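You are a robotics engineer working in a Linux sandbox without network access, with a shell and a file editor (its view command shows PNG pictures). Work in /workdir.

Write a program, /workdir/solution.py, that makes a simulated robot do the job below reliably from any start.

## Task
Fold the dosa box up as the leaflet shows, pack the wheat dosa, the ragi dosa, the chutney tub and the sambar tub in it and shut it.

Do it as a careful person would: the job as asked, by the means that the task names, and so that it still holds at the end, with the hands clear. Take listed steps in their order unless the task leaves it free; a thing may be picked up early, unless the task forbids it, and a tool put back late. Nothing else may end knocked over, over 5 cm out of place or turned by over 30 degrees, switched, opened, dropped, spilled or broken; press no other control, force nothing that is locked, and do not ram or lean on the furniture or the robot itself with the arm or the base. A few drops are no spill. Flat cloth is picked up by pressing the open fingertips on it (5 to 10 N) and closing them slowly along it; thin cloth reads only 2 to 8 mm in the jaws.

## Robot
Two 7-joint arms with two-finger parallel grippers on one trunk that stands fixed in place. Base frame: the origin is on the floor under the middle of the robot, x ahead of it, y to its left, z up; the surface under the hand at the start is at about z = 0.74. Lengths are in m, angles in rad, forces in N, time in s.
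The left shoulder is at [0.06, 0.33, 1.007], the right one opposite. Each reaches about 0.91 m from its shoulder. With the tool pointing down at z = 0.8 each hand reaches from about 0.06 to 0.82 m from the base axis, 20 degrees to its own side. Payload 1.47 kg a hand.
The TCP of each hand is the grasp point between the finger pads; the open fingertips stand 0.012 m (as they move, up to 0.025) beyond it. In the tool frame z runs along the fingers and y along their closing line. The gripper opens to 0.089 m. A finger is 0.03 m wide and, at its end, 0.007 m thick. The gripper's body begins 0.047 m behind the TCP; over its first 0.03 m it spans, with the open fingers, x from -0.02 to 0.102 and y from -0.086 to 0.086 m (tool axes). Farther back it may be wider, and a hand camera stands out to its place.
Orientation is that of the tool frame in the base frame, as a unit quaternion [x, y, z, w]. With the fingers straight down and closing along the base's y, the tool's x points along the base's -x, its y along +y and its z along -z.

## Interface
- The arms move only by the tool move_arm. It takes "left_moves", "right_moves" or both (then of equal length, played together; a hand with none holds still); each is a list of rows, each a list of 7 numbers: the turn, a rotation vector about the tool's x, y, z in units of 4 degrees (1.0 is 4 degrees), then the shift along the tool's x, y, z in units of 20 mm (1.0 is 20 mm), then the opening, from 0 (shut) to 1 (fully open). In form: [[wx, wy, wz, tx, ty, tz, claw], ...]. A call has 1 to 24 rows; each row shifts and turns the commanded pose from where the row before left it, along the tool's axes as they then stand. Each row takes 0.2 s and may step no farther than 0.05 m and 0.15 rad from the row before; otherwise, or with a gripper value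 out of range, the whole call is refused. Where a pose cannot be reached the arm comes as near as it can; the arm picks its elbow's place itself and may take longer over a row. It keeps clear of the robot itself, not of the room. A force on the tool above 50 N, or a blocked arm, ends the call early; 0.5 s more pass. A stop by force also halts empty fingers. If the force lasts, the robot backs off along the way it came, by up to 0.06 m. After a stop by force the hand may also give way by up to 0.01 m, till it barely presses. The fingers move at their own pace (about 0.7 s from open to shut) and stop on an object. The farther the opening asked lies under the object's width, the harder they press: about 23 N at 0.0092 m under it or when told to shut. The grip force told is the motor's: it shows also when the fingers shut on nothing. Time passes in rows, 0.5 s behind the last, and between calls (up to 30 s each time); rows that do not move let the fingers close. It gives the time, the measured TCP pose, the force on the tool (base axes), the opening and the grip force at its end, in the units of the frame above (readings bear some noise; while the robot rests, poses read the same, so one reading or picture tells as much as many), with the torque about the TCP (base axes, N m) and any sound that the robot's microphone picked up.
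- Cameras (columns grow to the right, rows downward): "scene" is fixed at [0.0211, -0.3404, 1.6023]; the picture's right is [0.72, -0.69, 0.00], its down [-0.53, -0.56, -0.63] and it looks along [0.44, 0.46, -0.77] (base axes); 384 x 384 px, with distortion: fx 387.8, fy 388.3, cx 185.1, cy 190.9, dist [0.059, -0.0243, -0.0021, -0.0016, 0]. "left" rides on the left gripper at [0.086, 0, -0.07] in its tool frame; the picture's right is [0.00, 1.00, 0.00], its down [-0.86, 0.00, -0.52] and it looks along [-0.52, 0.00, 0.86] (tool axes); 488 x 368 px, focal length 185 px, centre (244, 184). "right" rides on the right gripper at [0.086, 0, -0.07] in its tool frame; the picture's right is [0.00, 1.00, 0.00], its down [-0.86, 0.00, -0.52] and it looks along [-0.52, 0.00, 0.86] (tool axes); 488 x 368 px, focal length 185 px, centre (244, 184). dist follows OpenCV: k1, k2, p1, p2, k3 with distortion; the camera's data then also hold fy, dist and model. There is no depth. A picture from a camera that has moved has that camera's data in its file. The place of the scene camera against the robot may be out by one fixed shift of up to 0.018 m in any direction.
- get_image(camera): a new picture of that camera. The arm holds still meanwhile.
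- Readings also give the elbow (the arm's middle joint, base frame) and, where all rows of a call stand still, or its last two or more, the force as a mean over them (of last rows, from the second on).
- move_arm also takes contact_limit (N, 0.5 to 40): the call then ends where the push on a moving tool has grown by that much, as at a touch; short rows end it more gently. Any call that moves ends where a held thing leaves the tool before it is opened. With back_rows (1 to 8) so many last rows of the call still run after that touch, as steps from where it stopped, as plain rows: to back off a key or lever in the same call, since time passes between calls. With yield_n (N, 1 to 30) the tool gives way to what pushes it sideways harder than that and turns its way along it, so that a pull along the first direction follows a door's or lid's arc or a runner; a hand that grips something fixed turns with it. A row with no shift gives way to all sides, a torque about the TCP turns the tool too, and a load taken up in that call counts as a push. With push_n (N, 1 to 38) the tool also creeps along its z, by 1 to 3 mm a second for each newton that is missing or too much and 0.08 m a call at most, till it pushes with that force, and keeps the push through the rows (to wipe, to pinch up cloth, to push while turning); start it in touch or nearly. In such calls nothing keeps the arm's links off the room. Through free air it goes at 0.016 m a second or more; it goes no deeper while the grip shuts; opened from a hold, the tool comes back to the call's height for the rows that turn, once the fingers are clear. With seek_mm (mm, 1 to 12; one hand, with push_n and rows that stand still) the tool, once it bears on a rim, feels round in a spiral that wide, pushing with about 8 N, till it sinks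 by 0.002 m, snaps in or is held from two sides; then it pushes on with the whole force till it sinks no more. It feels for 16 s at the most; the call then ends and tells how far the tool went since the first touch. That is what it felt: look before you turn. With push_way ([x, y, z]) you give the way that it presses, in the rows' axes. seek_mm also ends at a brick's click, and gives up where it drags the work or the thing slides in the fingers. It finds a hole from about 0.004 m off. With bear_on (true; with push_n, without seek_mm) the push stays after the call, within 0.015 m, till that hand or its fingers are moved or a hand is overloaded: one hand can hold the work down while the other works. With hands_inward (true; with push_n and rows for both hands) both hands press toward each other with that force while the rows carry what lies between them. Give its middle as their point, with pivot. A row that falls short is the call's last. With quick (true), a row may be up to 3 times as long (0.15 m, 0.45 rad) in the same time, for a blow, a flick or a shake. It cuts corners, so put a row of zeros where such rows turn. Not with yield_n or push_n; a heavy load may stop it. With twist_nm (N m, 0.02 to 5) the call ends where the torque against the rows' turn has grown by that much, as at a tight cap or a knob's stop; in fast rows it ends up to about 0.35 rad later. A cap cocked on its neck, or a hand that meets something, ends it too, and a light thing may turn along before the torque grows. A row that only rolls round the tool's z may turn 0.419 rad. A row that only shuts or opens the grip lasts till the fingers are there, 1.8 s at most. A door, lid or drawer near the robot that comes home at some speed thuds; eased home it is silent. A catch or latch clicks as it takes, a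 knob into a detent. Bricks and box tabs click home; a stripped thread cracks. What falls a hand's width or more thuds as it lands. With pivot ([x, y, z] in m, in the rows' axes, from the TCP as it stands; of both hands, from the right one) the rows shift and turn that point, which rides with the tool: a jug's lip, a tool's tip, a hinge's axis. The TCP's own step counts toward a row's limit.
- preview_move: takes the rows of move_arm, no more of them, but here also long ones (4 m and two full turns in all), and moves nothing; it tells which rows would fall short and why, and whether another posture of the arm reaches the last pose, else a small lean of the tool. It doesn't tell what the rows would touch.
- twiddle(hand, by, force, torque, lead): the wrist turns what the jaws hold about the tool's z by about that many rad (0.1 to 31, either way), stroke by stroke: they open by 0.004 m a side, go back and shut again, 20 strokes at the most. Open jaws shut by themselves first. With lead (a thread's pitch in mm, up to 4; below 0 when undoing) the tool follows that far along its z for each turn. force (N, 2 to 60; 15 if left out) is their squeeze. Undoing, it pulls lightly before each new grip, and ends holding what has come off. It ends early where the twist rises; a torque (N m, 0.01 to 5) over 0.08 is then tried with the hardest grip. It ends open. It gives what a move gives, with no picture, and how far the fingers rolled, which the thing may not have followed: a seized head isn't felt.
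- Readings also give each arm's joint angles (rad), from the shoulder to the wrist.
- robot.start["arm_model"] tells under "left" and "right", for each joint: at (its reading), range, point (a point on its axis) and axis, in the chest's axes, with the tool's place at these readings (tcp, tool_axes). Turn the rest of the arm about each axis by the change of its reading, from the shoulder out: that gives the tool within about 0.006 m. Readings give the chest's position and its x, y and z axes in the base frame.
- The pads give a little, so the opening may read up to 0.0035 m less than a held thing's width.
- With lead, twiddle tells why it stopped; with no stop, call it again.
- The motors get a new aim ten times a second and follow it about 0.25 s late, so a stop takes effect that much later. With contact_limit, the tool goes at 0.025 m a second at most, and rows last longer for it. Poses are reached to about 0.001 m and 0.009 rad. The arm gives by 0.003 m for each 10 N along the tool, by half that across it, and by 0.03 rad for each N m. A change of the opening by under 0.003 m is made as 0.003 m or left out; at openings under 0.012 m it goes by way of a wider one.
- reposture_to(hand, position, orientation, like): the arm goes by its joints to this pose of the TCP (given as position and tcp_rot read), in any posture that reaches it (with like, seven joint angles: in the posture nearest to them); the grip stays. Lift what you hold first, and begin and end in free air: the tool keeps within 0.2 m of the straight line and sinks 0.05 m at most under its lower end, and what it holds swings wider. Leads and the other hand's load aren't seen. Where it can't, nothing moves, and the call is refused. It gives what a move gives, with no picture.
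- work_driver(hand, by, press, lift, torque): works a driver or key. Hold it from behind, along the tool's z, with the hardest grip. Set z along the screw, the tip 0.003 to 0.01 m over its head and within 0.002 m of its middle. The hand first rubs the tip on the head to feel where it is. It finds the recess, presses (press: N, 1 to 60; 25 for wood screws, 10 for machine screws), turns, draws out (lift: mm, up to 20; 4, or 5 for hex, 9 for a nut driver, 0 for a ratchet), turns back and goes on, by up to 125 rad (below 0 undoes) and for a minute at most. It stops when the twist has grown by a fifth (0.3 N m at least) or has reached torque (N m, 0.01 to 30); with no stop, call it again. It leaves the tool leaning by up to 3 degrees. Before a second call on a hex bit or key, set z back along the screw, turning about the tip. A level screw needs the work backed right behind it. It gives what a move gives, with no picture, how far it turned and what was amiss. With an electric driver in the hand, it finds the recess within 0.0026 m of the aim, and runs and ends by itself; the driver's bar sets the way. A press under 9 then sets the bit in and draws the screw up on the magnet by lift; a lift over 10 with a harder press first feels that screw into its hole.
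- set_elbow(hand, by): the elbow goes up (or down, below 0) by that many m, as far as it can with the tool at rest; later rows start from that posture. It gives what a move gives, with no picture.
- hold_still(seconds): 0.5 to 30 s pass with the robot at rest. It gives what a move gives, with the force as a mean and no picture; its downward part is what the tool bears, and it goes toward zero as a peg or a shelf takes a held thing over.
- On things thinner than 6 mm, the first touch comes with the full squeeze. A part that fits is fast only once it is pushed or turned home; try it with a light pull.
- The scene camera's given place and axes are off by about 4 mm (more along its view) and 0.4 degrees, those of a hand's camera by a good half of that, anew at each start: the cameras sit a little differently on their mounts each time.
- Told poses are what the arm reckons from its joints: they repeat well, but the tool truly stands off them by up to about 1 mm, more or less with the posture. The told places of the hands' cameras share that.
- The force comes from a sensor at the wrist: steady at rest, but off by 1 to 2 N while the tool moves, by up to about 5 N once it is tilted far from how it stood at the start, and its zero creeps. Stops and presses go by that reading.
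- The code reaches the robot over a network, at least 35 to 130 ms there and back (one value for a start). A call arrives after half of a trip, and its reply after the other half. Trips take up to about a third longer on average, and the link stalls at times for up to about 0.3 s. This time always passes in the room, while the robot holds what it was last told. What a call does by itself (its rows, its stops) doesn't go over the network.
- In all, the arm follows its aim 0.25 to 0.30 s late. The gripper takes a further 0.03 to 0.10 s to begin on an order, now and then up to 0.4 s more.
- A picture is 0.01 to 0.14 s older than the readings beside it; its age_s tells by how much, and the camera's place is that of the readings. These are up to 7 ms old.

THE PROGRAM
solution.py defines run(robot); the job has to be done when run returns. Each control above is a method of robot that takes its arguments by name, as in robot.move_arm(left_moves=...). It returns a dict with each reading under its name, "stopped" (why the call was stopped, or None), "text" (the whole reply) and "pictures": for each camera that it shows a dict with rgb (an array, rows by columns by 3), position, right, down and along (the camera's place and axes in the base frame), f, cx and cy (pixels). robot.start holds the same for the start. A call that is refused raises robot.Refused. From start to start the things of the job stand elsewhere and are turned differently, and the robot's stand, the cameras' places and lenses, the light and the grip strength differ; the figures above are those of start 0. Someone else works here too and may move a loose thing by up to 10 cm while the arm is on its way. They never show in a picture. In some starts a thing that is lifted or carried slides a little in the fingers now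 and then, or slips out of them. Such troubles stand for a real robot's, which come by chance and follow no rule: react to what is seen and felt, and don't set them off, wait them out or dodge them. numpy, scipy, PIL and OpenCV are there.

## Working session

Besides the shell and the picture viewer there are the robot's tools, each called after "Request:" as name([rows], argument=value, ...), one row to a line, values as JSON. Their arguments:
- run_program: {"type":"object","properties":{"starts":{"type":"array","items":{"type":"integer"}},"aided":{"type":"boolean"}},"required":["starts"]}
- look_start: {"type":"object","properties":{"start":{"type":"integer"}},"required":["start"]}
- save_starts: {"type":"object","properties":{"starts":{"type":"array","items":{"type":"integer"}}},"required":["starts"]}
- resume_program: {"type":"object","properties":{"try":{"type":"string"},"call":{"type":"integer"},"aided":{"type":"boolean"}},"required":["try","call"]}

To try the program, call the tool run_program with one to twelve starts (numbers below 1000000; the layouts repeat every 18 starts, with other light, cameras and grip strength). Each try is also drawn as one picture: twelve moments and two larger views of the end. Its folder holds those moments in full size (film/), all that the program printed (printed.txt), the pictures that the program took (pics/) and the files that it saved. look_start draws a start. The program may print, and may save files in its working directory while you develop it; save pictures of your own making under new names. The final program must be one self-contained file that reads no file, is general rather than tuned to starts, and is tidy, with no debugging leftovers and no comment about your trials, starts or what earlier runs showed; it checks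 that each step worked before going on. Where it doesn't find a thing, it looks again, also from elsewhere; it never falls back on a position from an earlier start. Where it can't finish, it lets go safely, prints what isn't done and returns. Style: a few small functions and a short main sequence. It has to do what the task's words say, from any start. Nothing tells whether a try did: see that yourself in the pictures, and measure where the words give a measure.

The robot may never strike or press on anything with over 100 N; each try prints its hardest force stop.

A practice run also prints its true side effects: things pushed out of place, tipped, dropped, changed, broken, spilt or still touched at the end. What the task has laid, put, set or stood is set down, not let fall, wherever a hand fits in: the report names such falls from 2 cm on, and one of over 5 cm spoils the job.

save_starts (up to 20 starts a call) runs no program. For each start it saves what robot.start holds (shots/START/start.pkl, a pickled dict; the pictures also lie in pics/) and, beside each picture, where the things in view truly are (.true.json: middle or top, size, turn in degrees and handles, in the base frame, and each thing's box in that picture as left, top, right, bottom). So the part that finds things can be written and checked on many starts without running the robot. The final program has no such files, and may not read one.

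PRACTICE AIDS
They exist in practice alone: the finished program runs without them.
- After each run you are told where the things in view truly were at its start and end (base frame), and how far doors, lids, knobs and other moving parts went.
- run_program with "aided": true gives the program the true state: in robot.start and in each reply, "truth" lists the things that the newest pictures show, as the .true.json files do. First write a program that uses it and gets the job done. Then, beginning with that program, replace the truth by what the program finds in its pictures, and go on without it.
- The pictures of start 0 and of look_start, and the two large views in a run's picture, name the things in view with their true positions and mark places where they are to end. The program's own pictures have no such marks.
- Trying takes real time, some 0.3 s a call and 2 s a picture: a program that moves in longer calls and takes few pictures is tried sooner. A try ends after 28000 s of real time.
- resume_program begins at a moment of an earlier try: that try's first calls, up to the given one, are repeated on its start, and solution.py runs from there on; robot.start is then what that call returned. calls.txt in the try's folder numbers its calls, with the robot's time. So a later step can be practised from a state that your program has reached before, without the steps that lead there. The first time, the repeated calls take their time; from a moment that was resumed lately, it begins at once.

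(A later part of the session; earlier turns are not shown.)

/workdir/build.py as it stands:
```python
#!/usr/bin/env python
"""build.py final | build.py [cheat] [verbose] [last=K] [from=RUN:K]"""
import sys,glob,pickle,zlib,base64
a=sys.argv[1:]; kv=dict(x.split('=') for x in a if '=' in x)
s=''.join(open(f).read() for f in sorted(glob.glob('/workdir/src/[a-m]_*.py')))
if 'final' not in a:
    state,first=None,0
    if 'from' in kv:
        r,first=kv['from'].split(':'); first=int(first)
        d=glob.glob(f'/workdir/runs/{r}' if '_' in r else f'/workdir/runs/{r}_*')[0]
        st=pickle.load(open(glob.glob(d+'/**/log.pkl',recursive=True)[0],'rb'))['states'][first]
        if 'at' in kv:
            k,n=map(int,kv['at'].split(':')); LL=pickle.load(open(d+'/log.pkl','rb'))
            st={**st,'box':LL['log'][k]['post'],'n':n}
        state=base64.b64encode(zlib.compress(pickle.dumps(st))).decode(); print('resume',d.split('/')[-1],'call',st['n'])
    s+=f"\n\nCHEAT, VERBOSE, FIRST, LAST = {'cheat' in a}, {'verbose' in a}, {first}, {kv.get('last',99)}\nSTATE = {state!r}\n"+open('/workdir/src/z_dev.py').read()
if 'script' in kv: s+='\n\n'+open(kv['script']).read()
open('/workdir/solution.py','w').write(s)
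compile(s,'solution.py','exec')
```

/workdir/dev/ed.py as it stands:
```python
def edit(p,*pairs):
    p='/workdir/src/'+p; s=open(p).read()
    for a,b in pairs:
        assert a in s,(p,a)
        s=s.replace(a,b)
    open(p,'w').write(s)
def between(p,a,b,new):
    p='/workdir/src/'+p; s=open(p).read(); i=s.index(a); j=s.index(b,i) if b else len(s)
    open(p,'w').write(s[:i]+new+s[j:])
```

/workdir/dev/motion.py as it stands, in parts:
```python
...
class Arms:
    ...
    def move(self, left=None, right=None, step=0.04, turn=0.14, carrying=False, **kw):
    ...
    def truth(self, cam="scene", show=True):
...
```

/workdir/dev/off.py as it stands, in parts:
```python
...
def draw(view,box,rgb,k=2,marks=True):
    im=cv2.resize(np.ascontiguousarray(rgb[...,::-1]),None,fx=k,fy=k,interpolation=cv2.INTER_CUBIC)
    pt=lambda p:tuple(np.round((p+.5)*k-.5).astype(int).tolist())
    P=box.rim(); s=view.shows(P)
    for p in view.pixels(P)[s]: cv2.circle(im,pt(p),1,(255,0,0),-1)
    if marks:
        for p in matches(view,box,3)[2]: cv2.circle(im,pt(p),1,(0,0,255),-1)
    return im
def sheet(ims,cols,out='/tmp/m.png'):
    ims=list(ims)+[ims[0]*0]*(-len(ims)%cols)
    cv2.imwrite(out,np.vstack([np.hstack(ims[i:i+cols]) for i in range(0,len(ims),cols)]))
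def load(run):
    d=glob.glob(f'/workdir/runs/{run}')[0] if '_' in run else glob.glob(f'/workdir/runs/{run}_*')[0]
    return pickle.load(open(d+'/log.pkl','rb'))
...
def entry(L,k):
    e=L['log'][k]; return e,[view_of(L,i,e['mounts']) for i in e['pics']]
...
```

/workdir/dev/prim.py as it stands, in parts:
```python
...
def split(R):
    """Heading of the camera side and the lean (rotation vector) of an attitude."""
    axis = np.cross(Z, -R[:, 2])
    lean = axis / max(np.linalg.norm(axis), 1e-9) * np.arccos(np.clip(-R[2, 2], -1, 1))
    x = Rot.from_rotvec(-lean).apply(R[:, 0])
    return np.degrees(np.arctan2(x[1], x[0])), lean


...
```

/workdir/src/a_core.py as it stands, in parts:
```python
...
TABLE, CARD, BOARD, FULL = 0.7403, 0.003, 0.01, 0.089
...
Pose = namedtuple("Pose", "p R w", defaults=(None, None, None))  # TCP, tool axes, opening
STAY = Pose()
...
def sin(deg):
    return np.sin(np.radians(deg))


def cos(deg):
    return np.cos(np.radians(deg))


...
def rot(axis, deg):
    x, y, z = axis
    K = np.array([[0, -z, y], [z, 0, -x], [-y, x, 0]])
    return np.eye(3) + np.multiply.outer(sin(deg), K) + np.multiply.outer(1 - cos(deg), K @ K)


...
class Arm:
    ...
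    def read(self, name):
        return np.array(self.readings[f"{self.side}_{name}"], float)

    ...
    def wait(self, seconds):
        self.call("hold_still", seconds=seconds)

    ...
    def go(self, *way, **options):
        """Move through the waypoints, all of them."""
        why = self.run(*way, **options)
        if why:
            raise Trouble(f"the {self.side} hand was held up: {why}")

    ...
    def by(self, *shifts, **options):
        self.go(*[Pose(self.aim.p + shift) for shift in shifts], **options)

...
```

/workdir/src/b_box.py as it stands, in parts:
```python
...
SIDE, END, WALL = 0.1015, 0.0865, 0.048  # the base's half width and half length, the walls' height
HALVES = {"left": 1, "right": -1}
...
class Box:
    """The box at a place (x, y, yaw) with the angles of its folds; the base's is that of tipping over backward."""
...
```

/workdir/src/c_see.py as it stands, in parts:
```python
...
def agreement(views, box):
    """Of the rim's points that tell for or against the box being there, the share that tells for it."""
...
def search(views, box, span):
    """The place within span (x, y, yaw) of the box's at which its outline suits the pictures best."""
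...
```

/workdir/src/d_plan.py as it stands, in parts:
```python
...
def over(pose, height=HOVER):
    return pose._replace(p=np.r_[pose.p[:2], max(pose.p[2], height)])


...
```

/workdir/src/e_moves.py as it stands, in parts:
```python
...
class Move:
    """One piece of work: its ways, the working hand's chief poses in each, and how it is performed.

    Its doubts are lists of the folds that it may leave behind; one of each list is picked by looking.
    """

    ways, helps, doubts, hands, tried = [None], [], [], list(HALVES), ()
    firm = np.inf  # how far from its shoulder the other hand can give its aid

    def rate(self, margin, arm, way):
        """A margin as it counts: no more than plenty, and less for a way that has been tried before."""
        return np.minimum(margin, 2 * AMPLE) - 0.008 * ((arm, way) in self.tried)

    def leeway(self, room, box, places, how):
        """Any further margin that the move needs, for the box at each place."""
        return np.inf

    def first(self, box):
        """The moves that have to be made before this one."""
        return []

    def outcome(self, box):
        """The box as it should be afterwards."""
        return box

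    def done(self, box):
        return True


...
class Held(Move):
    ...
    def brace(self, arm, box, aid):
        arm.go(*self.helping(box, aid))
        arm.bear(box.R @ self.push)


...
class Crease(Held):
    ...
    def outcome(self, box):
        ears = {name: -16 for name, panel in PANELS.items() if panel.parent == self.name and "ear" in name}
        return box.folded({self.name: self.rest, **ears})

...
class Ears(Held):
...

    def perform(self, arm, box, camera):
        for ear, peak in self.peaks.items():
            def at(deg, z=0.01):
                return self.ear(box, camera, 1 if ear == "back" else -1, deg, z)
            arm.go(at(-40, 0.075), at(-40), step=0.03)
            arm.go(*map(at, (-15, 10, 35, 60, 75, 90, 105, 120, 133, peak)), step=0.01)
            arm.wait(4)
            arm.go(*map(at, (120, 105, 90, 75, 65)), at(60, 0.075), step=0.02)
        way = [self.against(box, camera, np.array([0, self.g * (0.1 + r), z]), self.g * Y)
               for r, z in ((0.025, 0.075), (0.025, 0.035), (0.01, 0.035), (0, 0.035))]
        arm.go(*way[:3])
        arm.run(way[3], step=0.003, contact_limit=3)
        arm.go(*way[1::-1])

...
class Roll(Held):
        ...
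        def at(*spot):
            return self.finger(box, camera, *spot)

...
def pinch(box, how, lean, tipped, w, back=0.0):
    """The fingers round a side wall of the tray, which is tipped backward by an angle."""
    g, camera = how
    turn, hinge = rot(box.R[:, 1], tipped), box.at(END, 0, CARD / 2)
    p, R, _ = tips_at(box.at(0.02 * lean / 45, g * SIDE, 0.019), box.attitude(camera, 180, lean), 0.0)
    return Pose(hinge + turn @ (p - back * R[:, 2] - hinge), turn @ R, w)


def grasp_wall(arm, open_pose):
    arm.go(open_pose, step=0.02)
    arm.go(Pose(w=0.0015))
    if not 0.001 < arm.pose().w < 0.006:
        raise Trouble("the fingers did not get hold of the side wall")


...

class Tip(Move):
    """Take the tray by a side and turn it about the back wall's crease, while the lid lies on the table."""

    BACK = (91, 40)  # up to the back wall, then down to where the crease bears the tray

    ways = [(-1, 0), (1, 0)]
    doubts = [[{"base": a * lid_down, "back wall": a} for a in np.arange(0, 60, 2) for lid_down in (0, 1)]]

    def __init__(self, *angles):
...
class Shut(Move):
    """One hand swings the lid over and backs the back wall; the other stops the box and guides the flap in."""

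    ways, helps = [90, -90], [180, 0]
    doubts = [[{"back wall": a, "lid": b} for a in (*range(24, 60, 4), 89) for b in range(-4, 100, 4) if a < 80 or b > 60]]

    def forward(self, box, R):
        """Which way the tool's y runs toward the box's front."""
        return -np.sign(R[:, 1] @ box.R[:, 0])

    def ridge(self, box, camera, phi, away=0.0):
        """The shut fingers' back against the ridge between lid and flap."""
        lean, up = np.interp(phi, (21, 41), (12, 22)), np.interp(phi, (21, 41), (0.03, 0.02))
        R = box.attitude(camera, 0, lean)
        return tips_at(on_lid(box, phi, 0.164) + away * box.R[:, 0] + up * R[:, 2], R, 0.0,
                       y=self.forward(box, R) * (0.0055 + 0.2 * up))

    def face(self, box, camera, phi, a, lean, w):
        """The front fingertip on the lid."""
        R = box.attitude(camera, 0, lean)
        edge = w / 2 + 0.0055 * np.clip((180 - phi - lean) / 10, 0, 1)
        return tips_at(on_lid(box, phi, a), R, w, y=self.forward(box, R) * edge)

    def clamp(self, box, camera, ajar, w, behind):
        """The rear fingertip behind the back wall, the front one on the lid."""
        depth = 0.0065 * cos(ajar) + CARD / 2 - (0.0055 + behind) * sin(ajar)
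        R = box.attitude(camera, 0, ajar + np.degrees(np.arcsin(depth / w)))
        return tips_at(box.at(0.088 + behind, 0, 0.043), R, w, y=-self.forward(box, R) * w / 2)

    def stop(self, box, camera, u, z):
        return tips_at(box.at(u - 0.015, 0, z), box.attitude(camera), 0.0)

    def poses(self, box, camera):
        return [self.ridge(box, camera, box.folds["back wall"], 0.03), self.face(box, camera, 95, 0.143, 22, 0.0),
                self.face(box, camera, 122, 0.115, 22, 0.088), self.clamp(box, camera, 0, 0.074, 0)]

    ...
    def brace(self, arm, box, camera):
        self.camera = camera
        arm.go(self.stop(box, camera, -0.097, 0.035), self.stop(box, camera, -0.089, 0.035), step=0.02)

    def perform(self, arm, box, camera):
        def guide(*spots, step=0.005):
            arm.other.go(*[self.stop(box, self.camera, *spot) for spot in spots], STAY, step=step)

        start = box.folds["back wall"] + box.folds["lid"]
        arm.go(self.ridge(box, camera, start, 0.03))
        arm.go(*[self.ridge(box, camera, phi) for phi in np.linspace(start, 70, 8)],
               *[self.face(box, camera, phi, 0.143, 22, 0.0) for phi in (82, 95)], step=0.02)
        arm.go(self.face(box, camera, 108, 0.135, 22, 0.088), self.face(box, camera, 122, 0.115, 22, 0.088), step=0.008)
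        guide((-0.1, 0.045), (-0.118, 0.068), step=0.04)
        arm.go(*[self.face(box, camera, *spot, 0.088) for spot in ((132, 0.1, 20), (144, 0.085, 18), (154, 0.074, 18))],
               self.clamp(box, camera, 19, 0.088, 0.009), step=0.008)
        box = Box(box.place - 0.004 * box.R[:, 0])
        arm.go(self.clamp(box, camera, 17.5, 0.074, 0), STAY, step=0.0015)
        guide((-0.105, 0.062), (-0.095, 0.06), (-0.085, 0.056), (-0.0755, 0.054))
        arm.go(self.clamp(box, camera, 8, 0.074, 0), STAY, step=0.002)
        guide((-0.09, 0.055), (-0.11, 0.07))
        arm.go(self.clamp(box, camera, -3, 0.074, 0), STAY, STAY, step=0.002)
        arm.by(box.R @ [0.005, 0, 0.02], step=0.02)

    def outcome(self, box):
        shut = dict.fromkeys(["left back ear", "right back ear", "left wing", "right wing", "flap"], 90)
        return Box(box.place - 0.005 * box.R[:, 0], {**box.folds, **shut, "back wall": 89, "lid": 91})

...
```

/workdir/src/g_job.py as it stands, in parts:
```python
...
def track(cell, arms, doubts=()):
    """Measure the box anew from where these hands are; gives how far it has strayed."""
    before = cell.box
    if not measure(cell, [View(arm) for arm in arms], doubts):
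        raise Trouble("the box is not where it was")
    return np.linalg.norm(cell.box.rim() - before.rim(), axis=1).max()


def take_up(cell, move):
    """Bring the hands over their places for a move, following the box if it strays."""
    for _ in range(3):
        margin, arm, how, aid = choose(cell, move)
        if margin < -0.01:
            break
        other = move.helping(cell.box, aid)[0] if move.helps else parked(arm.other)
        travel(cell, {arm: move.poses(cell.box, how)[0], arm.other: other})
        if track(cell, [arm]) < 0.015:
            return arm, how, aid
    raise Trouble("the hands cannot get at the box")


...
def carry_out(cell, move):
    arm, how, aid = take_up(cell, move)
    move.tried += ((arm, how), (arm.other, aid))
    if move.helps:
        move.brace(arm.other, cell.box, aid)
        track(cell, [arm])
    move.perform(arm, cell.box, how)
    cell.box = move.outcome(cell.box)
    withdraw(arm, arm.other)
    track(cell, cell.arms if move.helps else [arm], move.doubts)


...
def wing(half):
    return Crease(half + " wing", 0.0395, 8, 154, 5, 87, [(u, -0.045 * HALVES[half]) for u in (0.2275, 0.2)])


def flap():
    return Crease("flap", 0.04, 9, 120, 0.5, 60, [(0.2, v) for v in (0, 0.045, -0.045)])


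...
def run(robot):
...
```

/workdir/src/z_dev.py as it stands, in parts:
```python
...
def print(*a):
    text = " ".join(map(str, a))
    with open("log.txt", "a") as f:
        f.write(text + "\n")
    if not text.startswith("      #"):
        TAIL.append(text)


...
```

Request:
resume_program(try="061_start235", call=496, aided=true)

```text
start 235: the program ran to its end; ended at 943 s after 15 calls; force stops 0; side effects: dosa box lid is still touched; dosa box flap is still touched; picture: runs/062_start235/film.png
truly, at the start (base frame, m): dosa box middle [0.571, 0.182, 0.741], turned 8.0 degrees; wheat dosa middle [0.756, -0.179, 0.765], turned 103.0 degrees; dosa box inside top [0.571, 0.184, 0.743], turned 8.0 degrees; ragi dosa middle [0.688, -0.191, 0.765], turned 98.0 degrees; chutney tub middle [0.603, -0.252, 0.767], turned 100.0 degrees; sambar tub middle [0.587, -0.164, 0.767], turned 100.0 degrees; dosa box left side middle [0.447, 0.165, 0.741], turned to 0.0 degrees (shut 90.0, open 0.0); dosa box left front ear middle [0.463, 0.053, 0.741], turned to -0.0 degrees (shut 90.0, open 0.0); dosa box front wall middle [0.587, 0.072, 0.741], turned to -0.0 degrees (shut 90.0, open 0.0); dosa box left back ear middle [0.432, 0.274, 0.741], turned to 0.0 degrees (shut 90.0, open 0.0); dosa box wall top middle [0.59, 0.045, 0.741], turned to -0.0 degrees (shut 90.0, open 0.0); dosa box inner wall middle [0.594, 0.019, 0.741], turned to -0.0 degrees (shut 90.0, open 0.0); parts board middle [0.664, -0.196, 0.745], turned 100.0 degrees; dosa box back wall middle [0.556, 0.292, 0.741], turned to -0.0 degrees (shut 90.0, open 0.0); dosa box right side middle [0.696, 0.2, 0.741], turned to 0.0 degrees (shut 90.0, open 0.0); dosa box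 left lid wing middle [0.426, 0.383, 0.741], turned to 0.0 degrees (shut 90.0, open 0.0)
truly, at the end (base frame, m): dosa box middle [0.49, -0.006, 0.741], turned 1.0 degrees; wheat dosa middle [0.431, 0.008, 0.758], turned 90.0 degrees; ragi dosa middle [0.481, 0.0, 0.758], turned 91.0 degrees; chutney tub middle [0.542, 0.034, 0.76], turned 103.0 degrees; sambar tub middle [0.541, -0.024, 0.76], turned -13.0 degrees; dosa box wall top middle [0.491, -0.089, 0.789], turned to 91.0 degrees (shut 90.0, open 0.0); dosa box back wall middle [0.489, 0.08, 0.766], turned to 90.5 degrees (shut 90.0, open 0.0); dosa box inner wall middle [0.491, -0.086, 0.766], turned to 88.2 degrees (shut 90.0, open 0.0); dosa box front wall middle [0.491, -0.093, 0.766], turned to 89.4 degrees (shut 90.0, open 0.0); dosa box lid middle [0.489, 0.036, 0.858], turned to 32.2 degrees (shut 90.0, open 0.0); dosa box right back ear middle [0.563, 0.078, 0.765], turned to 90.0 degrees (shut 90.0, open 0.0); dosa box left back ear middle [0.414, 0.076, 0.765], turned to 90.0 degrees (shut 90.0, open 0.0); dosa box left side middle [0.388, -0.007, 0.766], turned to 90.6 degrees (shut 90.0, open 0.0); dosa box right lid wing middle [0.588, 0.02, 0.851], turned to 86.3 degrees (shut 90.0, open 0.0); dosa box left lid wing middle [0.392, 0.018, 0.851], turned to 87.9 degrees (shut 90.0, open 0.0); dosa box right side middle [0.591, -0.005, 0.766], turned to 91.4 degrees (shut 90.0, open 0.0)
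truly, parts that move: dosa box left side turns from 90 (shut) to 0 (open) degrees: 0 at the start, 0 to 148.5 on the way, 90.6 at the end; dosa box left front ear turns from 90 (shut) to 0 (open) degrees: -0 at the start, -35.8 to 143.1 on the way, 89.6 at the end; dosa box front wall turns from 90 (shut) to 0 (open) degrees: -0 at the start, -0 to 90.6 on the way, 89.4 at the end; dosa box left back ear turns from 90 (shut) to 0 (open) degrees: 0 at the start, -35.8 to 146.3 on the way, 90 at the end; dosa box wall top turns from 90 (shut) to 0 (open) degrees: -0 at the start, -0 to 97.6 on the way, 91 at the end; dosa box inner wall turns from 90 (shut) to 0 (open) degrees: -0 at the start, -0 to 109.5 on the way, 88.2 at the end; dosa box back wall turns from 90 (shut) to 0 (open) degrees: -0 at the start, -0 to 90.5 on the way, 90.5 at the end; dosa box right side turns from 90 (shut) to 0 (open) degrees: 0 at the start, 0 to 143.9 on the way, 91.4 at the end
17.5 {'wt': 91.0, 'bw': 83.8, 'iw': 88.1, 'fw': 89.4, 'l': 38.0, 'rbe': 89.4, 'lfe': 89.6, 'lbe': 89.3, 'rfe': 89.6, 'f': 145.2, 'ls': 90.6, 'rw': 86.3, 'lw': 87.9, 'rs': 91.4} {'dosa box': array([-44.,  -3.,   1.]), 'wheat dosa': array([-35.,  57.,  18.]), 'ragi dosa': array([-40.,   7.,  18.]), 'chutney tub': array([ -2., -53.,  20.]), 'sambar tub': array([-60., -56.,  20.]), 'front wall': array([-131.,   -9.,   26.]), 'flap': array([-40.,  -3., 168.])} [array([3.4, 1.4, 3. ]), array([-3.5, -0.2,  1.8])]
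14 {'wt': 91.0, 'bw': 88.5, 'iw': 88.2, 'fw': 89.4, 'l': 33.8, 'rbe': 89.5, 'lbe': 89.5, 'ls': 90.6, 'rw': 86.3, 'lw': 87.9, 'rs': 91.4} {'dosa box': array([-44.,  -3.,   1.]), 'wheat dosa': array([-35.,  56.,  18.]), 'ragi dosa': array([-40.,   7.,  18.]), 'chutney tub': array([ -2., -53.,  20.]), 'sambar tub': array([-60., -56.,  20.]), 'front wall': array([-131.,   -9.,   26.])} [array([ 8.1,  4.8, 11. ]), array([-7. , -0.5,  1. ])]
11 {'wt': 91.0, 'bw': 90.5, 'iw': 88.2, 'fw': 89.4, 'l': 31.7, 'rbe': 90.0, 'lbe': 90.0, 'ls': 90.6, 'rw': 86.3, 'lw': 87.9, 'rs': 91.4} {'dosa box': array([-45.,  -4.,   1.]), 'wheat dosa': array([-35.,  56.,  18.]), 'ragi dosa': array([-40.,   6.,  18.]), 'chutney tub': array([ -2., -54.,  20.]), 'sambar tub': array([-61., -56.,  20.]), 'front wall': array([-132.,   -9.,   26.])} [array([10.3,  6.8, 14.9]), array([-9.2, -0.7,  0.8])]
8 {'wt': 91.0, 'bw': 90.5, 'iw': 88.2, 'fw': 89.4, 'l': 32.2, 'rbe': 90.0, 'lbe': 90.0, 'ls': 90.6, 'rw': 86.3, 'lw': 87.9, 'rs': 91.4} {'dosa box': array([-46.,  -5.,   1.]), 'wheat dosa': array([-35.,  55.,  18.]), 'ragi dosa': array([-41.,   4.,  18.]), 'chutney tub': array([ -4., -55.,  20.]), 'sambar tub': array([-62., -57.,  20.]), 'front wall': array([-133.,  -10.,   26.])} [array([14.1,  6.8, 19.4]), array([-10.7,  -2.3,  -0.9])]
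== finished (#511 t942) mounts [array([ 1.9,  2.8,  1.4, -3.2, -0.4, -6.8]), array([-1. , -2.7,  0.1,  4.1, -4.3, -1.3])]
```

```bash
cd /workdir && cat > dev/wings.py <<'EOF'
exec(open('/workdir/dev/off.py').read())
for d in sorted(sum([glob.glob('/workdir/runs/%s_*'%a) for a in sys.argv[1:]],[])):
    L=pickle.load(open(d+'/log.pkl','rb'))
    if 4 not in L['states']: continue
    n=[int(re.search(r'\(#(\d+)\)',l).group(1)) for l in open(d+'/log.txt') if l.startswith(' > Shut')]
    if not n: continue
    T={}
    for p in L['pics']:
        if p['n']<=n[0]+2: T.update({k:v['now'] for k,v in p['truth'].items() if 'now' in v})
    m=[100-48.5*sin(T[h+' side']-90)-98-16*cos(T[h+' wing']) for h in HALVES]
    print(d.split('/')[-1],[(T[h+' side'],T[h+' wing']) for h in HALVES],np.round(m,2),'flap',T['flap'],'ears',T['left back ear'],T['right back ear'])
EOF
OMP_NUM_THREADS=1 python3 dev/wings.py 059 061
```

```text
059_start180 [(89.3, 88.6), (90.1, 87.4)] [2.2  1.19] flap 66.1 ears 84.5 85.6
059_start182 [(89.8, 88.2), (90.1, 87.0)] [1.67 1.08] flap 66.1 ears 85.2 85.6
059_start183 [(89.7, 88.2), (90.2, 86.4)] [1.75 0.83] flap 66.3 ears 85.1 86.3
059_start184 [(89.7, 87.6), (89.6, 87.3)] [1.58 1.58] flap 66.2 ears 84.8 84.7
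059_start187 [(90.0, 87.7), (90.0, 87.1)] [1.36 1.19] flap 65.7 ears 86.4 85.5
059_start188 [(89.2, 88.4), (90.2, 87.1)] [2.23 1.02] flap 66.9 ears 84.3 85.8
059_start191 [(89.2, 88.1), (90.0, 87.2)] [2.15 1.22] flap 67.4 ears 85.7 85.5
059_start192 [(89.7, 88.2), (90.0, 86.4)] [1.75 1.  ] flap 67.0 ears 85.0 87.5
059_start194 [(89.4, 88.8), (89.8, 87.3)] [2.17 1.42] flap 66.9 ears 84.4 85.1
059_start199 [(89.7, 86.4), (89.7, 89.1)] [1.25 2.  ] flap 64.8 ears 85.1 85.1
059_start210 [(89.8, 88.5), (90.1, 88.5)] [1.75 1.5 ] flap 63.9 ears 85.3 88.3
061_start181 [(89.9, 87.8), (89.3, 88.5)] [1.47 2.17] flap 64.0 ears 85.2 84.4
061_start221 [(90.1, 88.8), (89.8, 86.8)] [1.58 1.28] flap 66.8 ears 86.6 87.7
061_start222 [(90.1, 88.7), (89.2, 86.7)] [1.55 1.76] flap 67.2 ears 85.7 85.7
061_start225 [(90.2, 89.5), (89.2, 86.8)] [1.69 1.78] flap 66.9 ears 85.8 84.4
061_start226 [(89.7, 89.5), (89.9, 87.8)] [2.11 1.47] flap 66.1 ears 85.2 86.8
061_start229 [(89.9, 88.4), (89.8, 87.1)] [1.64 1.36] flap 66.0 ears 85.4 86.9
061_start231 [(89.6, 87.9), (90.0, 87.7)] [1.75 1.36] flap 64.8 ears 84.8 85.3
061_start232 [(90.3, 88.9), (89.3, 87.1)] [1.44 1.78] flap 65.8 ears 87.0 84.3
061_start233 [(89.2, 88.6), (89.8, 85.4)] [2.29 0.89] flap 67.1 ears 84.3 85.2
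061_start234 [(89.2, 88.2), (90.0, 87.0)] [2.17 1.16] flap 65.6 ears 84.4 85.6
061_start235 [(90.6, 87.9), (91.5, 87.3)] [ 0.91 -0.02] flap 63.7 ears 86.0 87.5
```

```bash
cd /workdir && cat > /tmp/e.py <<'EOF'
exec(open('/workdir/dev/ed.py').read())
edit('g_job.py',('0.0395, 8, 154, 5, 87,','0.0395, 8, 154, 8, 87,'))
edit('e_moves.py',
('''class Tip(Move):''','''class Spread(Move):
    """Lean a side outward, so that the lid's wing gets past it."""

    def __init__(self, half):
        self.ways = [(HALVES[half], 180)]

    def poses(self, box, how):
        p, R, w = pinch(box, how, 0, 0, 0.035)
        turn, crease = rot(box.R[:, 0], -5 * how[0]), box.at(0, how[0] * SIDE, CARD / 2)
        return [Pose(p, R, w), Pose(crease + turn @ (p - crease), turn @ R, w)]

    def perform(self, arm, box, how):
        upright, leaning = self.poses(box, how)
        grasp_wall(arm, upright)
        arm.go(leaning._replace(w=None))
        arm.wait(4)
        arm.go(leaning)


class Tip(Move):'''),
('''    doubts = [[{"back wall": a, "lid": b} for a in (*range(24, 60, 4), 89) for b in range(-4, 100, 4) if a < 80 or b > 60]]

''','''    doubts = [[{"back wall": a, "lid": b, "flap": min(72 + b / 5, 90)}
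               for a, b in [*product(range(24, 60, 4), range(-4, 60, 4)), *product([89], range(64, 96, 4))]]]

    def first(self, box):
        return [Spread(half) for half in HALVES if self.tried]

'''),
('''        return [self.ridge(box, camera, box.folds["back wall"], 0.03), self.face''','''        return [self.behind(box, camera), self.face'''),
('''    def face(self, box''','''    def behind(self, box, camera):
        return self.ridge(box, camera, min(box.folds["back wall"], 40), 0.03)

    def face(self, box'''),
('''        start = box.folds["back wall"] + box.folds["lid"]
        arm.go(self.ridge(box, camera, start, 0.03))
        arm.go(*[self.ridge(box, camera, phi) for phi in np.linspace(start, 70, 8)],''','''        behind = self.behind(box, camera)
        arm.go(behind)
        arm.go(*[self.ridge(box, camera, phi) for phi in np.linspace(min(box.folds["back wall"], 40), 70, 8)],'''),
('''        arm.by(box.R @ [0.005, 0, 0.02], step=0.02)
''','''        arm.by(box.R @ [0.005, 0, 0.02], step=0.02)
        arm.go(over(behind)._replace(w=None))
'''),
('''"right wing", "flap"], 90)
        return Box(box.place - 0.005 * box.R[:, 0], {**box.folds, **shut, "back wall": 89, "lid": 91})''','''"right wing", "flap"], 88)
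        return Box(box.place - 0.005 * box.R[:, 0], {**box.folds, **shut, "back wall": 89, "lid": 92})'''))
EOF
python3 /tmp/e.py; grep -n "def ridge" -A22 src/e_moves.py; grep -h "^ > Shut" -B1 runs/061_*/log.txt | grep -o "bw [0-9/]* l [-0-9/]*" | tr '\n' ';'
```

```text
391:    def ridge(self, box, camera, phi, away=0.0):
392-        """The shut fingers' back against the ridge between lid and flap."""
393-        lean, up = np.interp(phi, (21, 41), (12, 22)), np.interp(phi, (21, 41), (0.03, 0.02))
394-        R = box.attitude(camera, 0, lean)
395-        return tips_at(on_lid(box, phi, 0.164) + away * box.R[:, 0] + up * R[:, 2], R, 0.0,
396-                       y=self.forward(box, R) * (0.0055 + 0.2 * up))
397-
398-    def behind(self, box, camera):
399-        return self.ridge(box, camera, min(box.folds["back wall"], 40), 0.03)
400-
401-    def face(self, box, camera, phi, a, lean, w):
402-        """The front fingertip on the lid."""
403-        R = box.attitude(camera, 0, lean)
404-        edge = w / 2 + 0.0055 * np.clip((180 - phi - lean) / 10, 0, 1)
405-        return tips_at(on_lid(box, phi, a), R, w, y=self.forward(box, R) * edge)
406-
407-    def clamp(self, box, camera, ajar, w, behind):
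408-        """The rear fingertip behind the back wall, the front one on the lid."""
409-        depth = 0.0065 * cos(ajar) + CARD / 2 - (0.0055 + behind) * sin(ajar)
410-        R = box.attitude(camera, 0, ajar + np.degrees(np.arcsin(depth / w)))
411-        return tips_at(box.at(0.088 + behind, 0, 0.043), R, w, y=-self.forward(box, R) * w / 2)
412-
413-    def stop(self, box, camera, u, z):
bw 34 l -1/-1;bw 34 l -1/-1;bw 37 l -3/-1;bw 36 l -2/-1;bw 35 l -2/-1;bw 37 l -3/-1;bw 35 l -2/-1;bw 35 l -3/-1;bw 36 l -2/-1;bw 35 l -1/-1;bw 33 l -4/-2;
```

```bash
cd /workdir && cat > /tmp/e.py <<'EOF'
exec(open('/workdir/dev/ed.py').read())
edit('e_moves.py',
('''    def behind(self, box, camera):
        return self.ridge(box, camera, min(box.folds["back wall"], 40), 0.03)
''','''    def sweep(self, box, camera):
        """The poses from behind the open lid till it is nearly upright."""
        start = min(box.folds["back wall"] + box.folds["lid"], 40)
        return [self.ridge(box, camera, start, 0.03), *[self.ridge(box, camera, phi) for phi in np.linspace(start, 70, 8)]]
'''),
("[self.behind(box, camera), self.face","[self.sweep(box, camera)[0], self.face"),
('''        behind = self.behind(box, camera)
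        arm.go(behind)
        arm.go(*[self.ridge(box, camera, phi) for phi in np.linspace(min(box.folds["back wall"], 40), 70, 8)],
               *[self.face''','''        behind, *sweep = self.sweep(box, camera)
        arm.go(behind)
        arm.go(*sweep, *[self.face'''))
EOF
python3 /tmp/e.py; ./build.py from=061_start235:4
```

```text
resume 061_start235 call 481
```

Request:
resume_program(try="061_start235", call=481, aided=true)

```text
start 235: the program ran to its end; ended at 1230 s after 158 calls; force stops 0; side effects: none; picture: runs/063_start235/film.png
truly, at the start (base frame, m): dosa box middle [0.571, 0.182, 0.741], turned 8.0 degrees; wheat dosa middle [0.756, -0.179, 0.765], turned 103.0 degrees; dosa box inside top [0.571, 0.184, 0.743], turned 8.0 degrees; ragi dosa middle [0.688, -0.191, 0.765], turned 98.0 degrees; chutney tub middle [0.603, -0.252, 0.767], turned 100.0 degrees; sambar tub middle [0.587, -0.164, 0.767], turned 100.0 degrees; dosa box left side middle [0.447, 0.165, 0.741], turned to 0.0 degrees (shut 90.0, open 0.0); dosa box left front ear middle [0.463, 0.053, 0.741], turned to -0.0 degrees (shut 90.0, open 0.0); dosa box front wall middle [0.587, 0.072, 0.741], turned to -0.0 degrees (shut 90.0, open 0.0); dosa box left back ear middle [0.432, 0.274, 0.741], turned to 0.0 degrees (shut 90.0, open 0.0); dosa box wall top middle [0.59, 0.045, 0.741], turned to -0.0 degrees (shut 90.0, open 0.0); dosa box inner wall middle [0.594, 0.019, 0.741], turned to -0.0 degrees (shut 90.0, open 0.0); parts board middle [0.664, -0.196, 0.745], turned 100.0 degrees; dosa box back wall middle [0.556, 0.292, 0.741], turned to -0.0 degrees (shut 90.0, open 0.0); dosa box right side middle [0.696, 0.2, 0.741], turned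 to 0.0 degrees (shut 90.0, open 0.0); dosa box left lid wing middle [0.426, 0.383, 0.741], turned to 0.0 degrees (shut 90.0, open 0.0)
truly, at the end (base frame, m): dosa box middle [0.488, -0.013, 0.741], turned -1.0 degrees; wheat dosa middle [0.429, 0.001, 0.758], turned 90.0 degrees; dosa box inside top [0.488, -0.011, 0.743], turned -1.0 degrees; ragi dosa middle [0.478, -0.007, 0.758], turned 90.0 degrees; chutney tub middle [0.542, 0.023, 0.76], turned 102.0 degrees; sambar tub middle [0.535, -0.037, 0.76], turned -15.0 degrees; dosa box lid flap middle [0.491, 0.124, 0.935], turned to 81.0 degrees (shut 90.0, open 0.0); dosa box left lid wing middle [0.393, 0.112, 0.855], turned to 88.0 degrees (shut 90.0, open 0.0); dosa box lid middle [0.491, 0.128, 0.849], turned to 46.1 degrees (shut 90.0, open 0.0); dosa box right lid wing middle [0.588, 0.108, 0.855], turned to 86.9 degrees (shut 90.0, open 0.0); dosa box wall top middle [0.486, -0.097, 0.789], turned to 91.0 degrees (shut 90.0, open 0.0); dosa box left back ear middle [0.415, 0.075, 0.766], turned to 84.2 degrees (shut 90.0, open 0.0); dosa box front wall middle [0.486, -0.1, 0.766], turned to 89.4 degrees (shut 90.0, open 0.0); dosa box inner wall middle [0.486, -0.093, 0.766], turned to 88.2 degrees (shut 90.0, open 0.0); dosa box back wall middle [0.49, 0.094, 0.755], turned to 33.7 degrees (shut 90.0, open 0.0); dosa box left side middle [0.386, -0.011, 0.766], turned to 89.2 degrees (shut 90.0, open 0.0)
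truly, parts that move: dosa box left side turns from 90 (shut) to 0 (open) degrees: 0 at the start, 0 to 148.5 on the way, 89.2 at the end; dosa box left front ear turns from 90 (shut) to 0 (open) degrees: -0 at the start, -35.8 to 143.1 on the way, 89.6 at the end; dosa box front wall turns from 90 (shut) to 0 (open) degrees: -0 at the start, -0 to 90.6 on the way, 89.4 at the end; dosa box left back ear turns from 90 (shut) to 0 (open) degrees: 0 at the start, -35.8 to 146.3 on the way, 84.2 at the end; dosa box wall top turns from 90 (shut) to 0 (open) degrees: -0 at the start, -0 to 97.6 on the way, 91 at the end; dosa box inner wall turns from 90 (shut) to 0 (open) degrees: -0 at the start, -0 to 109.5 on the way, 88.2 at the end; dosa box back wall turns from 90 (shut) to 0 (open) degrees: -0 at the start, -0 to 90.6 on the way, 33.7 at the end; dosa box right side turns from 90 (shut) to 0 (open) degrees: 0 at the start, 0 to 143.9 on the way, 89.2 at the end
   !! track the box is not where it was
Trying again: the box is not where it was
   !! track the box is not where it was
Trying again: the box is not where it was
   !! track the box is not where it was
STOPPED: the card does not stay as it is folded
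```

```bash
cd /workdir; ls runs | tail -3; grep -v "^      #" runs/063_start235/log.txt | sed -E 's/ (fw|wt|iw|lfe|rfe|lbe|rbe) (8|9)[0-9](\/(8|9)[0-9])?//g' | cut -c1-180
```

```text
061_start253
062_start235
063_start235
== 4 shut the lid (#481 t0)
  #484 t915 track[0] (0.488 0.041 87.1) err [ 1.4  2.4 -0.9] TIP 0 bw 32 l -3/-2 f 63/64 ls 90/91 lw 90/88 rs 90 rw 90/87
  #487 t917 track[1] (0.487 0.040 87.1) err [ 1.2  2.7 -0.9] TIP 0 bw 33 l -4/-2 f 64/64 ls 90/91 lw 90/88 rs 90 rw 90/87
 > Shut : left -90 aid 180  (#487)
  #489 t920 track[2] (0.487 0.041 87.1) err [ 2.2  2.7 -0.9] TIP 0 bw 34 l -5/-2 f 64/64 ls 90/91 lw 89 rs 90/92 rw 90/87
   !! track the box is not where it was
  #508 t961 track[3] (0.487 0.036 87.1) err [52.3  2.4 -2.9] TIP 0 bw 89 l 92/17 f 88/81 ls 90/91 lw 88 rs 90/91 rw 88
Trying again: the box is not where it was
  #512 t975 survey[4] (0.486 -0.017 89.9) err [-0.8  1.3 -0.1] TIP 0 bw 35/39 l 21/17 f 79/81 ls 90 lw 87/88 rs 90 rw 87/86
   !! track the box is not where it was
  #517 t994 track[5] (0.486 -0.017 89.9) err [-0.8  1.3 -0.1] TIP 0 bw 35/39 l 21/17 f 79/81 ls 90/91 lw 87/88 rs 90 rw 87
Trying again: the box is not where it was
  #522 t1003 survey[6] (0.486 -0.017 90.1) err [-1.   1.   0.1] TIP 0 bw 36/39 l 20/17 f 79/81 ls 90 lw 87/88 rs 90 rw 86/86
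  #527 t1013 track[7] (0.485 -0.016 89.9) err [-0.5  1.9 -0.1] TIP 0 bw 37/39 l 19/17 f 80/81 ls 90/91 lw 89/88 rs 90 rw 85
 > Spread : left (1, 180) aid None  (#527)
  #534 t1028 track[8] (0.481 -0.017 89.6) err [ 0.6  2.3 -0.4] TIP 0 bw 38/39 l 19/17 f 80/81 ls 90/89 lw 90/88 rs 90 rw 85
  #537 t1031 track[9] (0.483 -0.018 89.7) err [ 0.3  0.4 -0.3] TIP 0 bw 37/39 l 19/17 f 80/81 ls 90 lw 90 rs 90/91 rw 86/86
 > Spread : left (-1, 180) aid None  (#537)
  #544 t1044 track[10] (0.485 -0.016 89.0) err [ 0.3 -0.2 -0. ] TIP 0 bw 37/38 l 18/17 f 80/81 ls 90 lw 89 rs 90/89 rw 87/86
  #549 t1052 track[11] (0.484 -0.014 89.5) err [2.1 0.6 0.5] TIP 0 bw 33 l 24/17 f 80/81 ls 90 lw 89/88 rs 90/89 rw 85/86
 > Shut : left -90 aid 180  (#549)
  #551 t1055 track[12] (0.484 -0.012 89.5) err [2.8 0.8 0.5] TIP 0 bw 31 l 26/17 f 80/81 ls 90/89 lw 89 rs 90/89 rw 84
  #570 t1096 track[13] (0.485 -0.020 89.7) err [-0.4  0.4 -0.3] TIP 0 bw 48 l 52/50 f 82/81 ls 90/89 lw 88/88 rs 90/89 rw 88/88
  #576 t1109 track[14] (0.484 -0.020 89.6) err [-0.1  0.5 -0.4] TIP 0 bw 51 l 50/50 f 82/81 ls 90/89 lw 88/88 rs 90 rw 89/88
 > Spread : left (1, 180) aid None  (#576)
  #583 t1122 track[15] (0.482 -0.019 90.3) err [0.  1.1 0.3] TIP 0 bw 39/33 l 42/47 f 82/81 ls 90/89 lw 89/88 rs 90 rw 92
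  #587 t1127 track[16] (0.484 -0.020 89.6) err [-1.4 -0.7 -0.4] TIP 0 bw 36 l 43/47 f 83/81 ls 90 lw 91/88 rs 90/89 rw 89/87
 > Spread : left (-1, 180) aid None  (#587)
  #594 t1139 track[17] (0.487 -0.018 89.3) err [-0.2 -0.7  0.3] TIP 0 bw 36/33 l 43/47 f 83/81 ls 90 lw 91 rs 90/89 rw 88/87
   !! track the box is not where it was
  #599 t1147 track[18] (0.487 -0.018 89.3) err [-0.2 -0.7  0.3] TIP 0 bw 36 l 43/47 f 83/81 ls 90 lw 91/88 rs 90/89 rw 88/87
Trying again: the box is not where it was
  #603 t1157 survey[19] (0.484 -0.021 89.6) err [-2.9  2.3  0.6] TIP 0 bw 36/33 l 43/47 f 85/81 ls 90 lw 88/88 rs 90 rw 88/87
  #608 t1176 track[20] (0.485 -0.019 89.4) err [-0.6  0.7  0.4] TIP 0 bw 35 l 45/47 f 84/81 ls 90/89 lw 89/88 rs 90 rw 88/87
 > Spread : left (1, 180) aid None  (#608)
  #615 t1190 track[21] (0.484 -0.019 89.4) err [0.5 0.4 0.4] TIP 0 bw 35/33 l 44/46 f 84/81 ls 90/89 lw 89/88 rs 90 rw 88
  #619 t1194 track[22] (0.485 -0.019 89.1) err [-0.3 -0.6  0.1] TIP 0 bw 35 l 44/46 f 84/81 ls 90 lw 88/88 rs 90/89 rw 89/87
 > Spread : left (-1, 180) aid None  (#619)
  #626 t1206 track[23] (0.488 -0.018 88.3) err [ 0.5 -1.  -0.7] TIP 0 bw 35/34 l 45/46 f 84/81 ls 90 lw 88 rs 90/89 rw 88/87
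  #631 t1214 track[24] (0.489 -0.013 89.8) err [ 5.4 -2.4  0.8] TIP 0 bw 36 l 45/46 f 83/81 ls 90 lw 88/88 rs 90/89 rw 91/87
 > Shut : left -90 aid 180  (#631)
   !! track the box is not where it was
  #633 t1217 track[25] (0.489 -0.013 89.8) err [ 0.4 -1.4  0.8] TIP 0 bw 36 l 45/46 f 83/81 ls 90/89 lw 88 rs 90/89 rw 91
Trying again: the box is not where it was
  #639 t1230 survey[26] (0.485 -0.015 88.5) err [-2.2  2.8 -0.5] TIP 0 bw 36/34 l 43/46 f 84/81 ls 90 lw 88/88 rs 90 rw 89/87
STOPPED: the card does not stay as it is folded
```

```bash
cd /workdir && sed -n '/(#549)/,/#570 t/p' runs/063_start235/log.txt | cut -c1-130; cat > /tmp/v.py <<'EOF'
exec(open('/workdir/dev/off.py').read())
L=load('063_start235')
ims=[]
for k in (3,5,13,18,25):
    e,vs=entry(L,k)
    b=Box(*e['post'])
    for v in vs[:2]: ims.append(draw(v,b,v.rgb,k=1,marks=False)); print(k,v.arm.side,agreement([v],b),{n:t['now'] for n,t in v.truth.items() if n in ('lid','back wall','flap')})
sheet(ims,3)
EOF
OMP_NUM_THREADS=1 python3 /tmp/v.py
```

```text
 > Shut : left -90 aid 180  (#549)
      #550 r [-104.1   -0.3   59.3] [-0.1 -0.1 -0.3] w 0.0 g 22.5 o [-0.  0. -0.]
  #551 t1055 track[12] (0.484 -0.012 89.5) err [2.8 0.8 0.5] TIP 0 fw 90/89 wt 90/91 iw 90/88 bw 31 l 26/17 f 80/81 ls 90/89 lfe 9
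      #552 l [289.3  -1.2 137. ] [-0.1 -0.2 -0.3] w 0.0 g 23.1 o [ 0. -0. -0.]
      #553 l [ 89.6  -0.7 212.3] [-0.1  0.5  0.1] w 0.0 g 22.8 o [ 0. -0. -0.]
      #554 l [ 76.7  -0.3 140.9] [0.4 0.  0.3] w 87.6 g 0.0 o [ 0. -0. -0.]
      #555 r [-133.    -0.2   92. ] [ 0.1 -0.1 -0.4] w 0.0 g 22.6 o [ 0. -0.  0.]
      #556 l [59.9 -0.3 70.7] [0.8 0.  1.5] w 87.6 g 0.1 o [ 0.  0. -0.]
      #557 l [56.2 -0.3 72.9] [ 1.4 -0.7  0.8] w 73.6 g 0.1 o [ 0. -0. -0.]
      #558 r [-94.3  -0.7  78. ] [-1.2 -0.1 -0.5] w 0.0 g 21.4 o [ 1. -0.  1.]
      #559 l [51.1 -1.1 70.6] [0.2 0.3 3.8] w 74.4 g 1.5 o [-2.  0. -1.]
      #560 r [-129.2   -0.4   94. ] [ 0.2 -0.2 -0.5] w 0.0 g 22.4 o [ 1. -2.  2.]
      #561 l [47.5 -0.6 63.6] [0.6 0.1 2.1] w 74.0 g 0.3 o [ 0. -0. -0.]
      #562 l [53.1 -0.6 82.7] [-0.4 -0.7  1.1] w 74.0 g 0.5 o [ 0. -0. -1.]
      #563 l [289.8  -0.8 160.3] [-0.3 -0.  -0.1] w 73.6 g 0.2 o [ 0. -0. -0.]
      #564 r [-124.3   -0.2  160.4] [ 0.2 -0.2 -0.6] w 0.0 g 23.0 o [-0. -0. -0.]
      #569 l [495.3 168.7 229.9] [-0.2 -0.4  0.3] w 0.0 g 17.0 o [-0.  0. -0.]
  #570 t1096 track[13] (0.485 -0.020 89.7) err [-0.4  0.4 -0.3] TIP 0 fw 90/89 wt 90/91 iw 90/88 bw 48 l 52/50 f 82/81 ls 90/89 lf
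3 left 0.052980132450331126 {'flap': 81.3, 'lid': 17.0}
3 right 0.5 {'flap': 81.3, 'lid': 17.0}
5 left 0.7127659574468085 {'flap': 81.3, 'lid': 17.0, 'back wall': 38.9}
13 left 0.49523809523809526 {'flap': 81.3, 'lid': 50.5}
13 right 0.8547008547008547 {'flap': 81.3, 'lid': 50.5}
18 left 0.16379310344827586 {'flap': 81.1, 'lid': 46.9}
25 left 0.26865671641791045 {'flap': 81.0, 'lid': 46.1}
```

View /tmp/m.png

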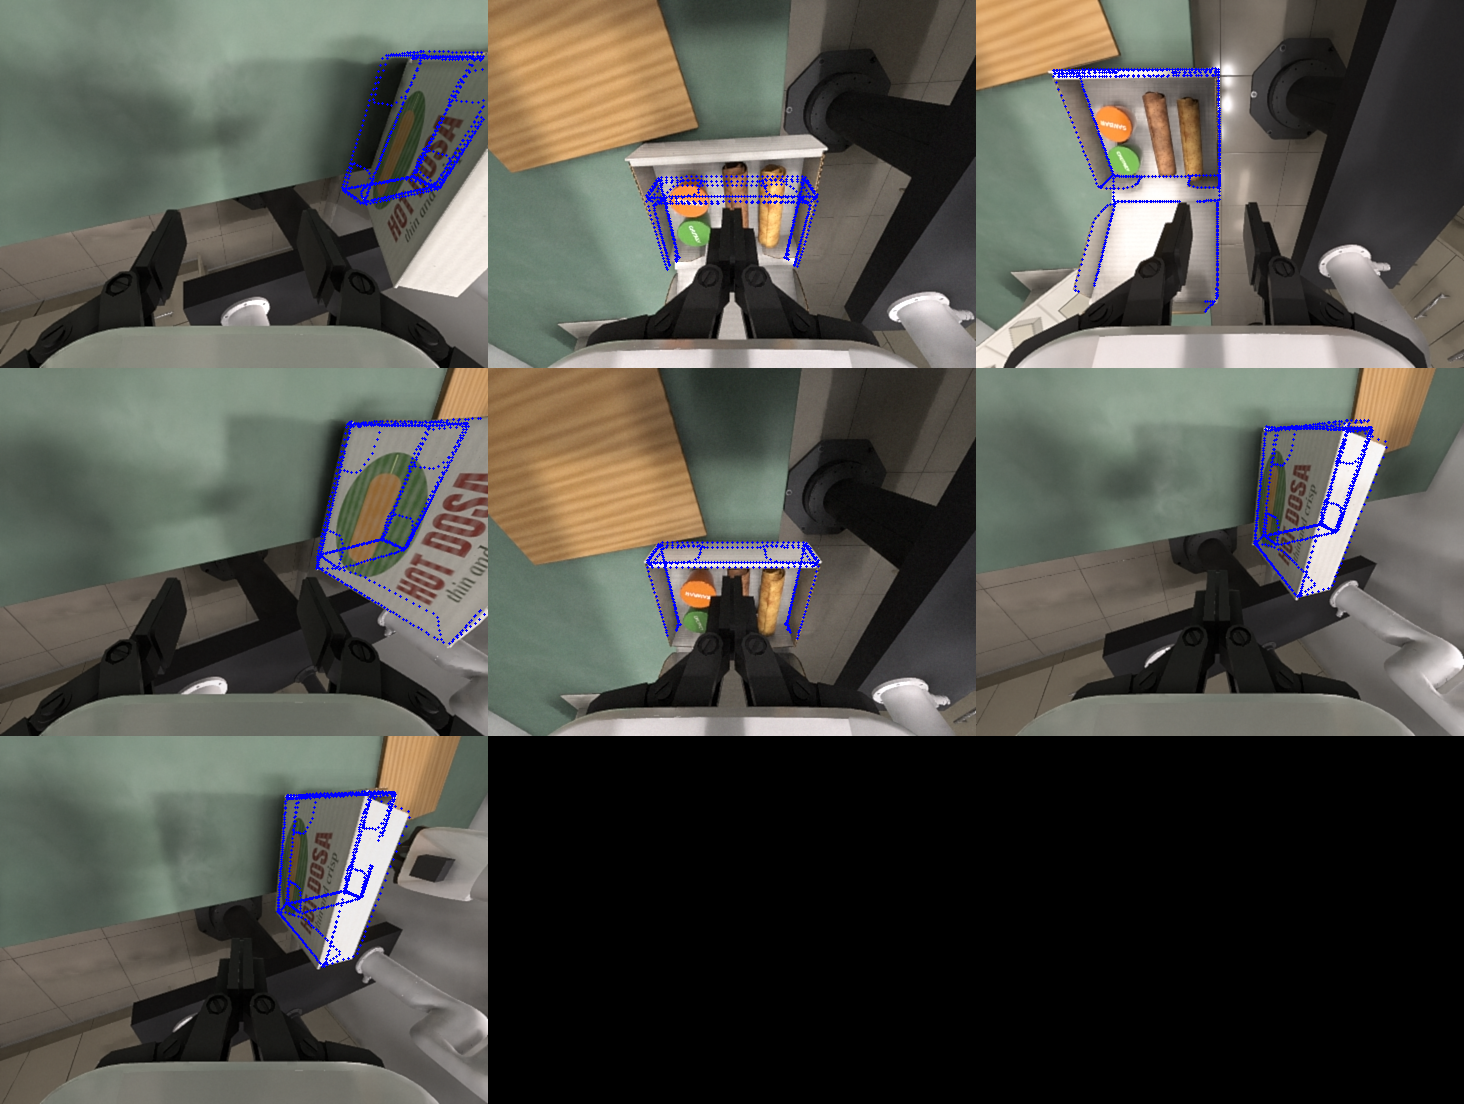

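```bash
cd /workdir && cat > /tmp/e.py <<'EOF'
exec(open('/workdir/dev/ed.py').read())
between('e_moves.py','''    def perform(self, arm, box, camera):
        def guide(''','''    def outcome(self, box):
        shut =''','''    def guide(self, arm, box, *spots, step=0.005):
        arm.go(*[self.stop(box, self.camera, *spot) for spot in spots], STAY, step=step)

    def perform(self, arm, box, camera):
        behind, *sweep = self.sweep(box, camera)
        arm.go(behind)
        arm.go(*sweep, *[self.face(box, camera, phi, 0.143, 22, 0.0) for phi in (82, 95)], step=0.02)
        arm.go(self.face(box, camera, 108, 0.135, 22, 0.088), self.face(box, camera, 122, 0.115, 22, 0.088), step=0.008)
        self.guide(arm.other, box, (-0.1, 0.045), (-0.12, 0.068), step=0.04)
        arm.go(*[self.face(box, camera, *spot, 0.088) for spot in ((132, 0.1, 20), (144, 0.085, 18), (154, 0.074, 18))],
               self.clamp(box, camera, 19, 0.088, 0.009), step=0.008)
        box = Box(box.place - 0.004 * box.R[:, 0])
        arm.go(self.clamp(box, camera, 17.5, 0.074, 0), STAY, step=0.0015)
        jammed = arm.other.run(self.stop(box, self.camera, -0.116, 0.043), contact_limit=3)  # the box was pushed along
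        if not jammed:
            self.tuck(arm, box, camera)
        arm.by(box.R @ [0.005, 0, 0.02], step=0.02)
        arm.go(over(behind)._replace(w=None))

    def tuck(self, arm, box, camera):
        """Push the flap behind the front wall and hold the lid down till its creases have set."""
        self.guide(arm.other, box, (-0.116, 0.064), (-0.105, 0.062), (-0.095, 0.06), (-0.085, 0.056), (-0.0755, 0.054))
        arm.go(self.clamp(box, camera, 8, 0.074, 0), STAY, step=0.002)
        self.guide(arm.other, box, (-0.09, 0.055), (-0.11, 0.07))
        arm.go(self.clamp(box, camera, -2, 0.074, 0), step=0.002)
        arm.wait(12)

''')
edit('e_moves.py',
('''    ways, helps = [90, -90], [180, 0]
''','''    ways, helps, eyes = [90, -90], [180, 0], 2
'''),
('''    firm = np.inf  # how far from its shoulder the other hand can give its aid
''','''    firm = np.inf  # how far from its shoulder the other hand can give its aid
    eyes = 1  # how many hands look at the box beforehand
'''),
('''"flap": min(72 + b / 5, 90)}''','''"flap": 88 if b > 60 else 60}'''))
edit('g_job.py',
("if track(cell, [arm]) < 0.015:","if track(cell, [arm, arm.other][:move.eyes]) < 0.015:"),
('''        move.brace(arm.other, cell.box, aid)
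        track(cell, [arm])''','''        move.brace(arm.other, cell.box, aid)
        track(cell, [arm, arm.other][:move.eyes])'''),
('0.04, 9, 120, 0.5, 60,','0.04, 9, 111, 0.5, 55,'))
EOF
python3 /tmp/e.py; ./build.py from=061_start235:4
```

```text
resume 061_start235 call 481
```

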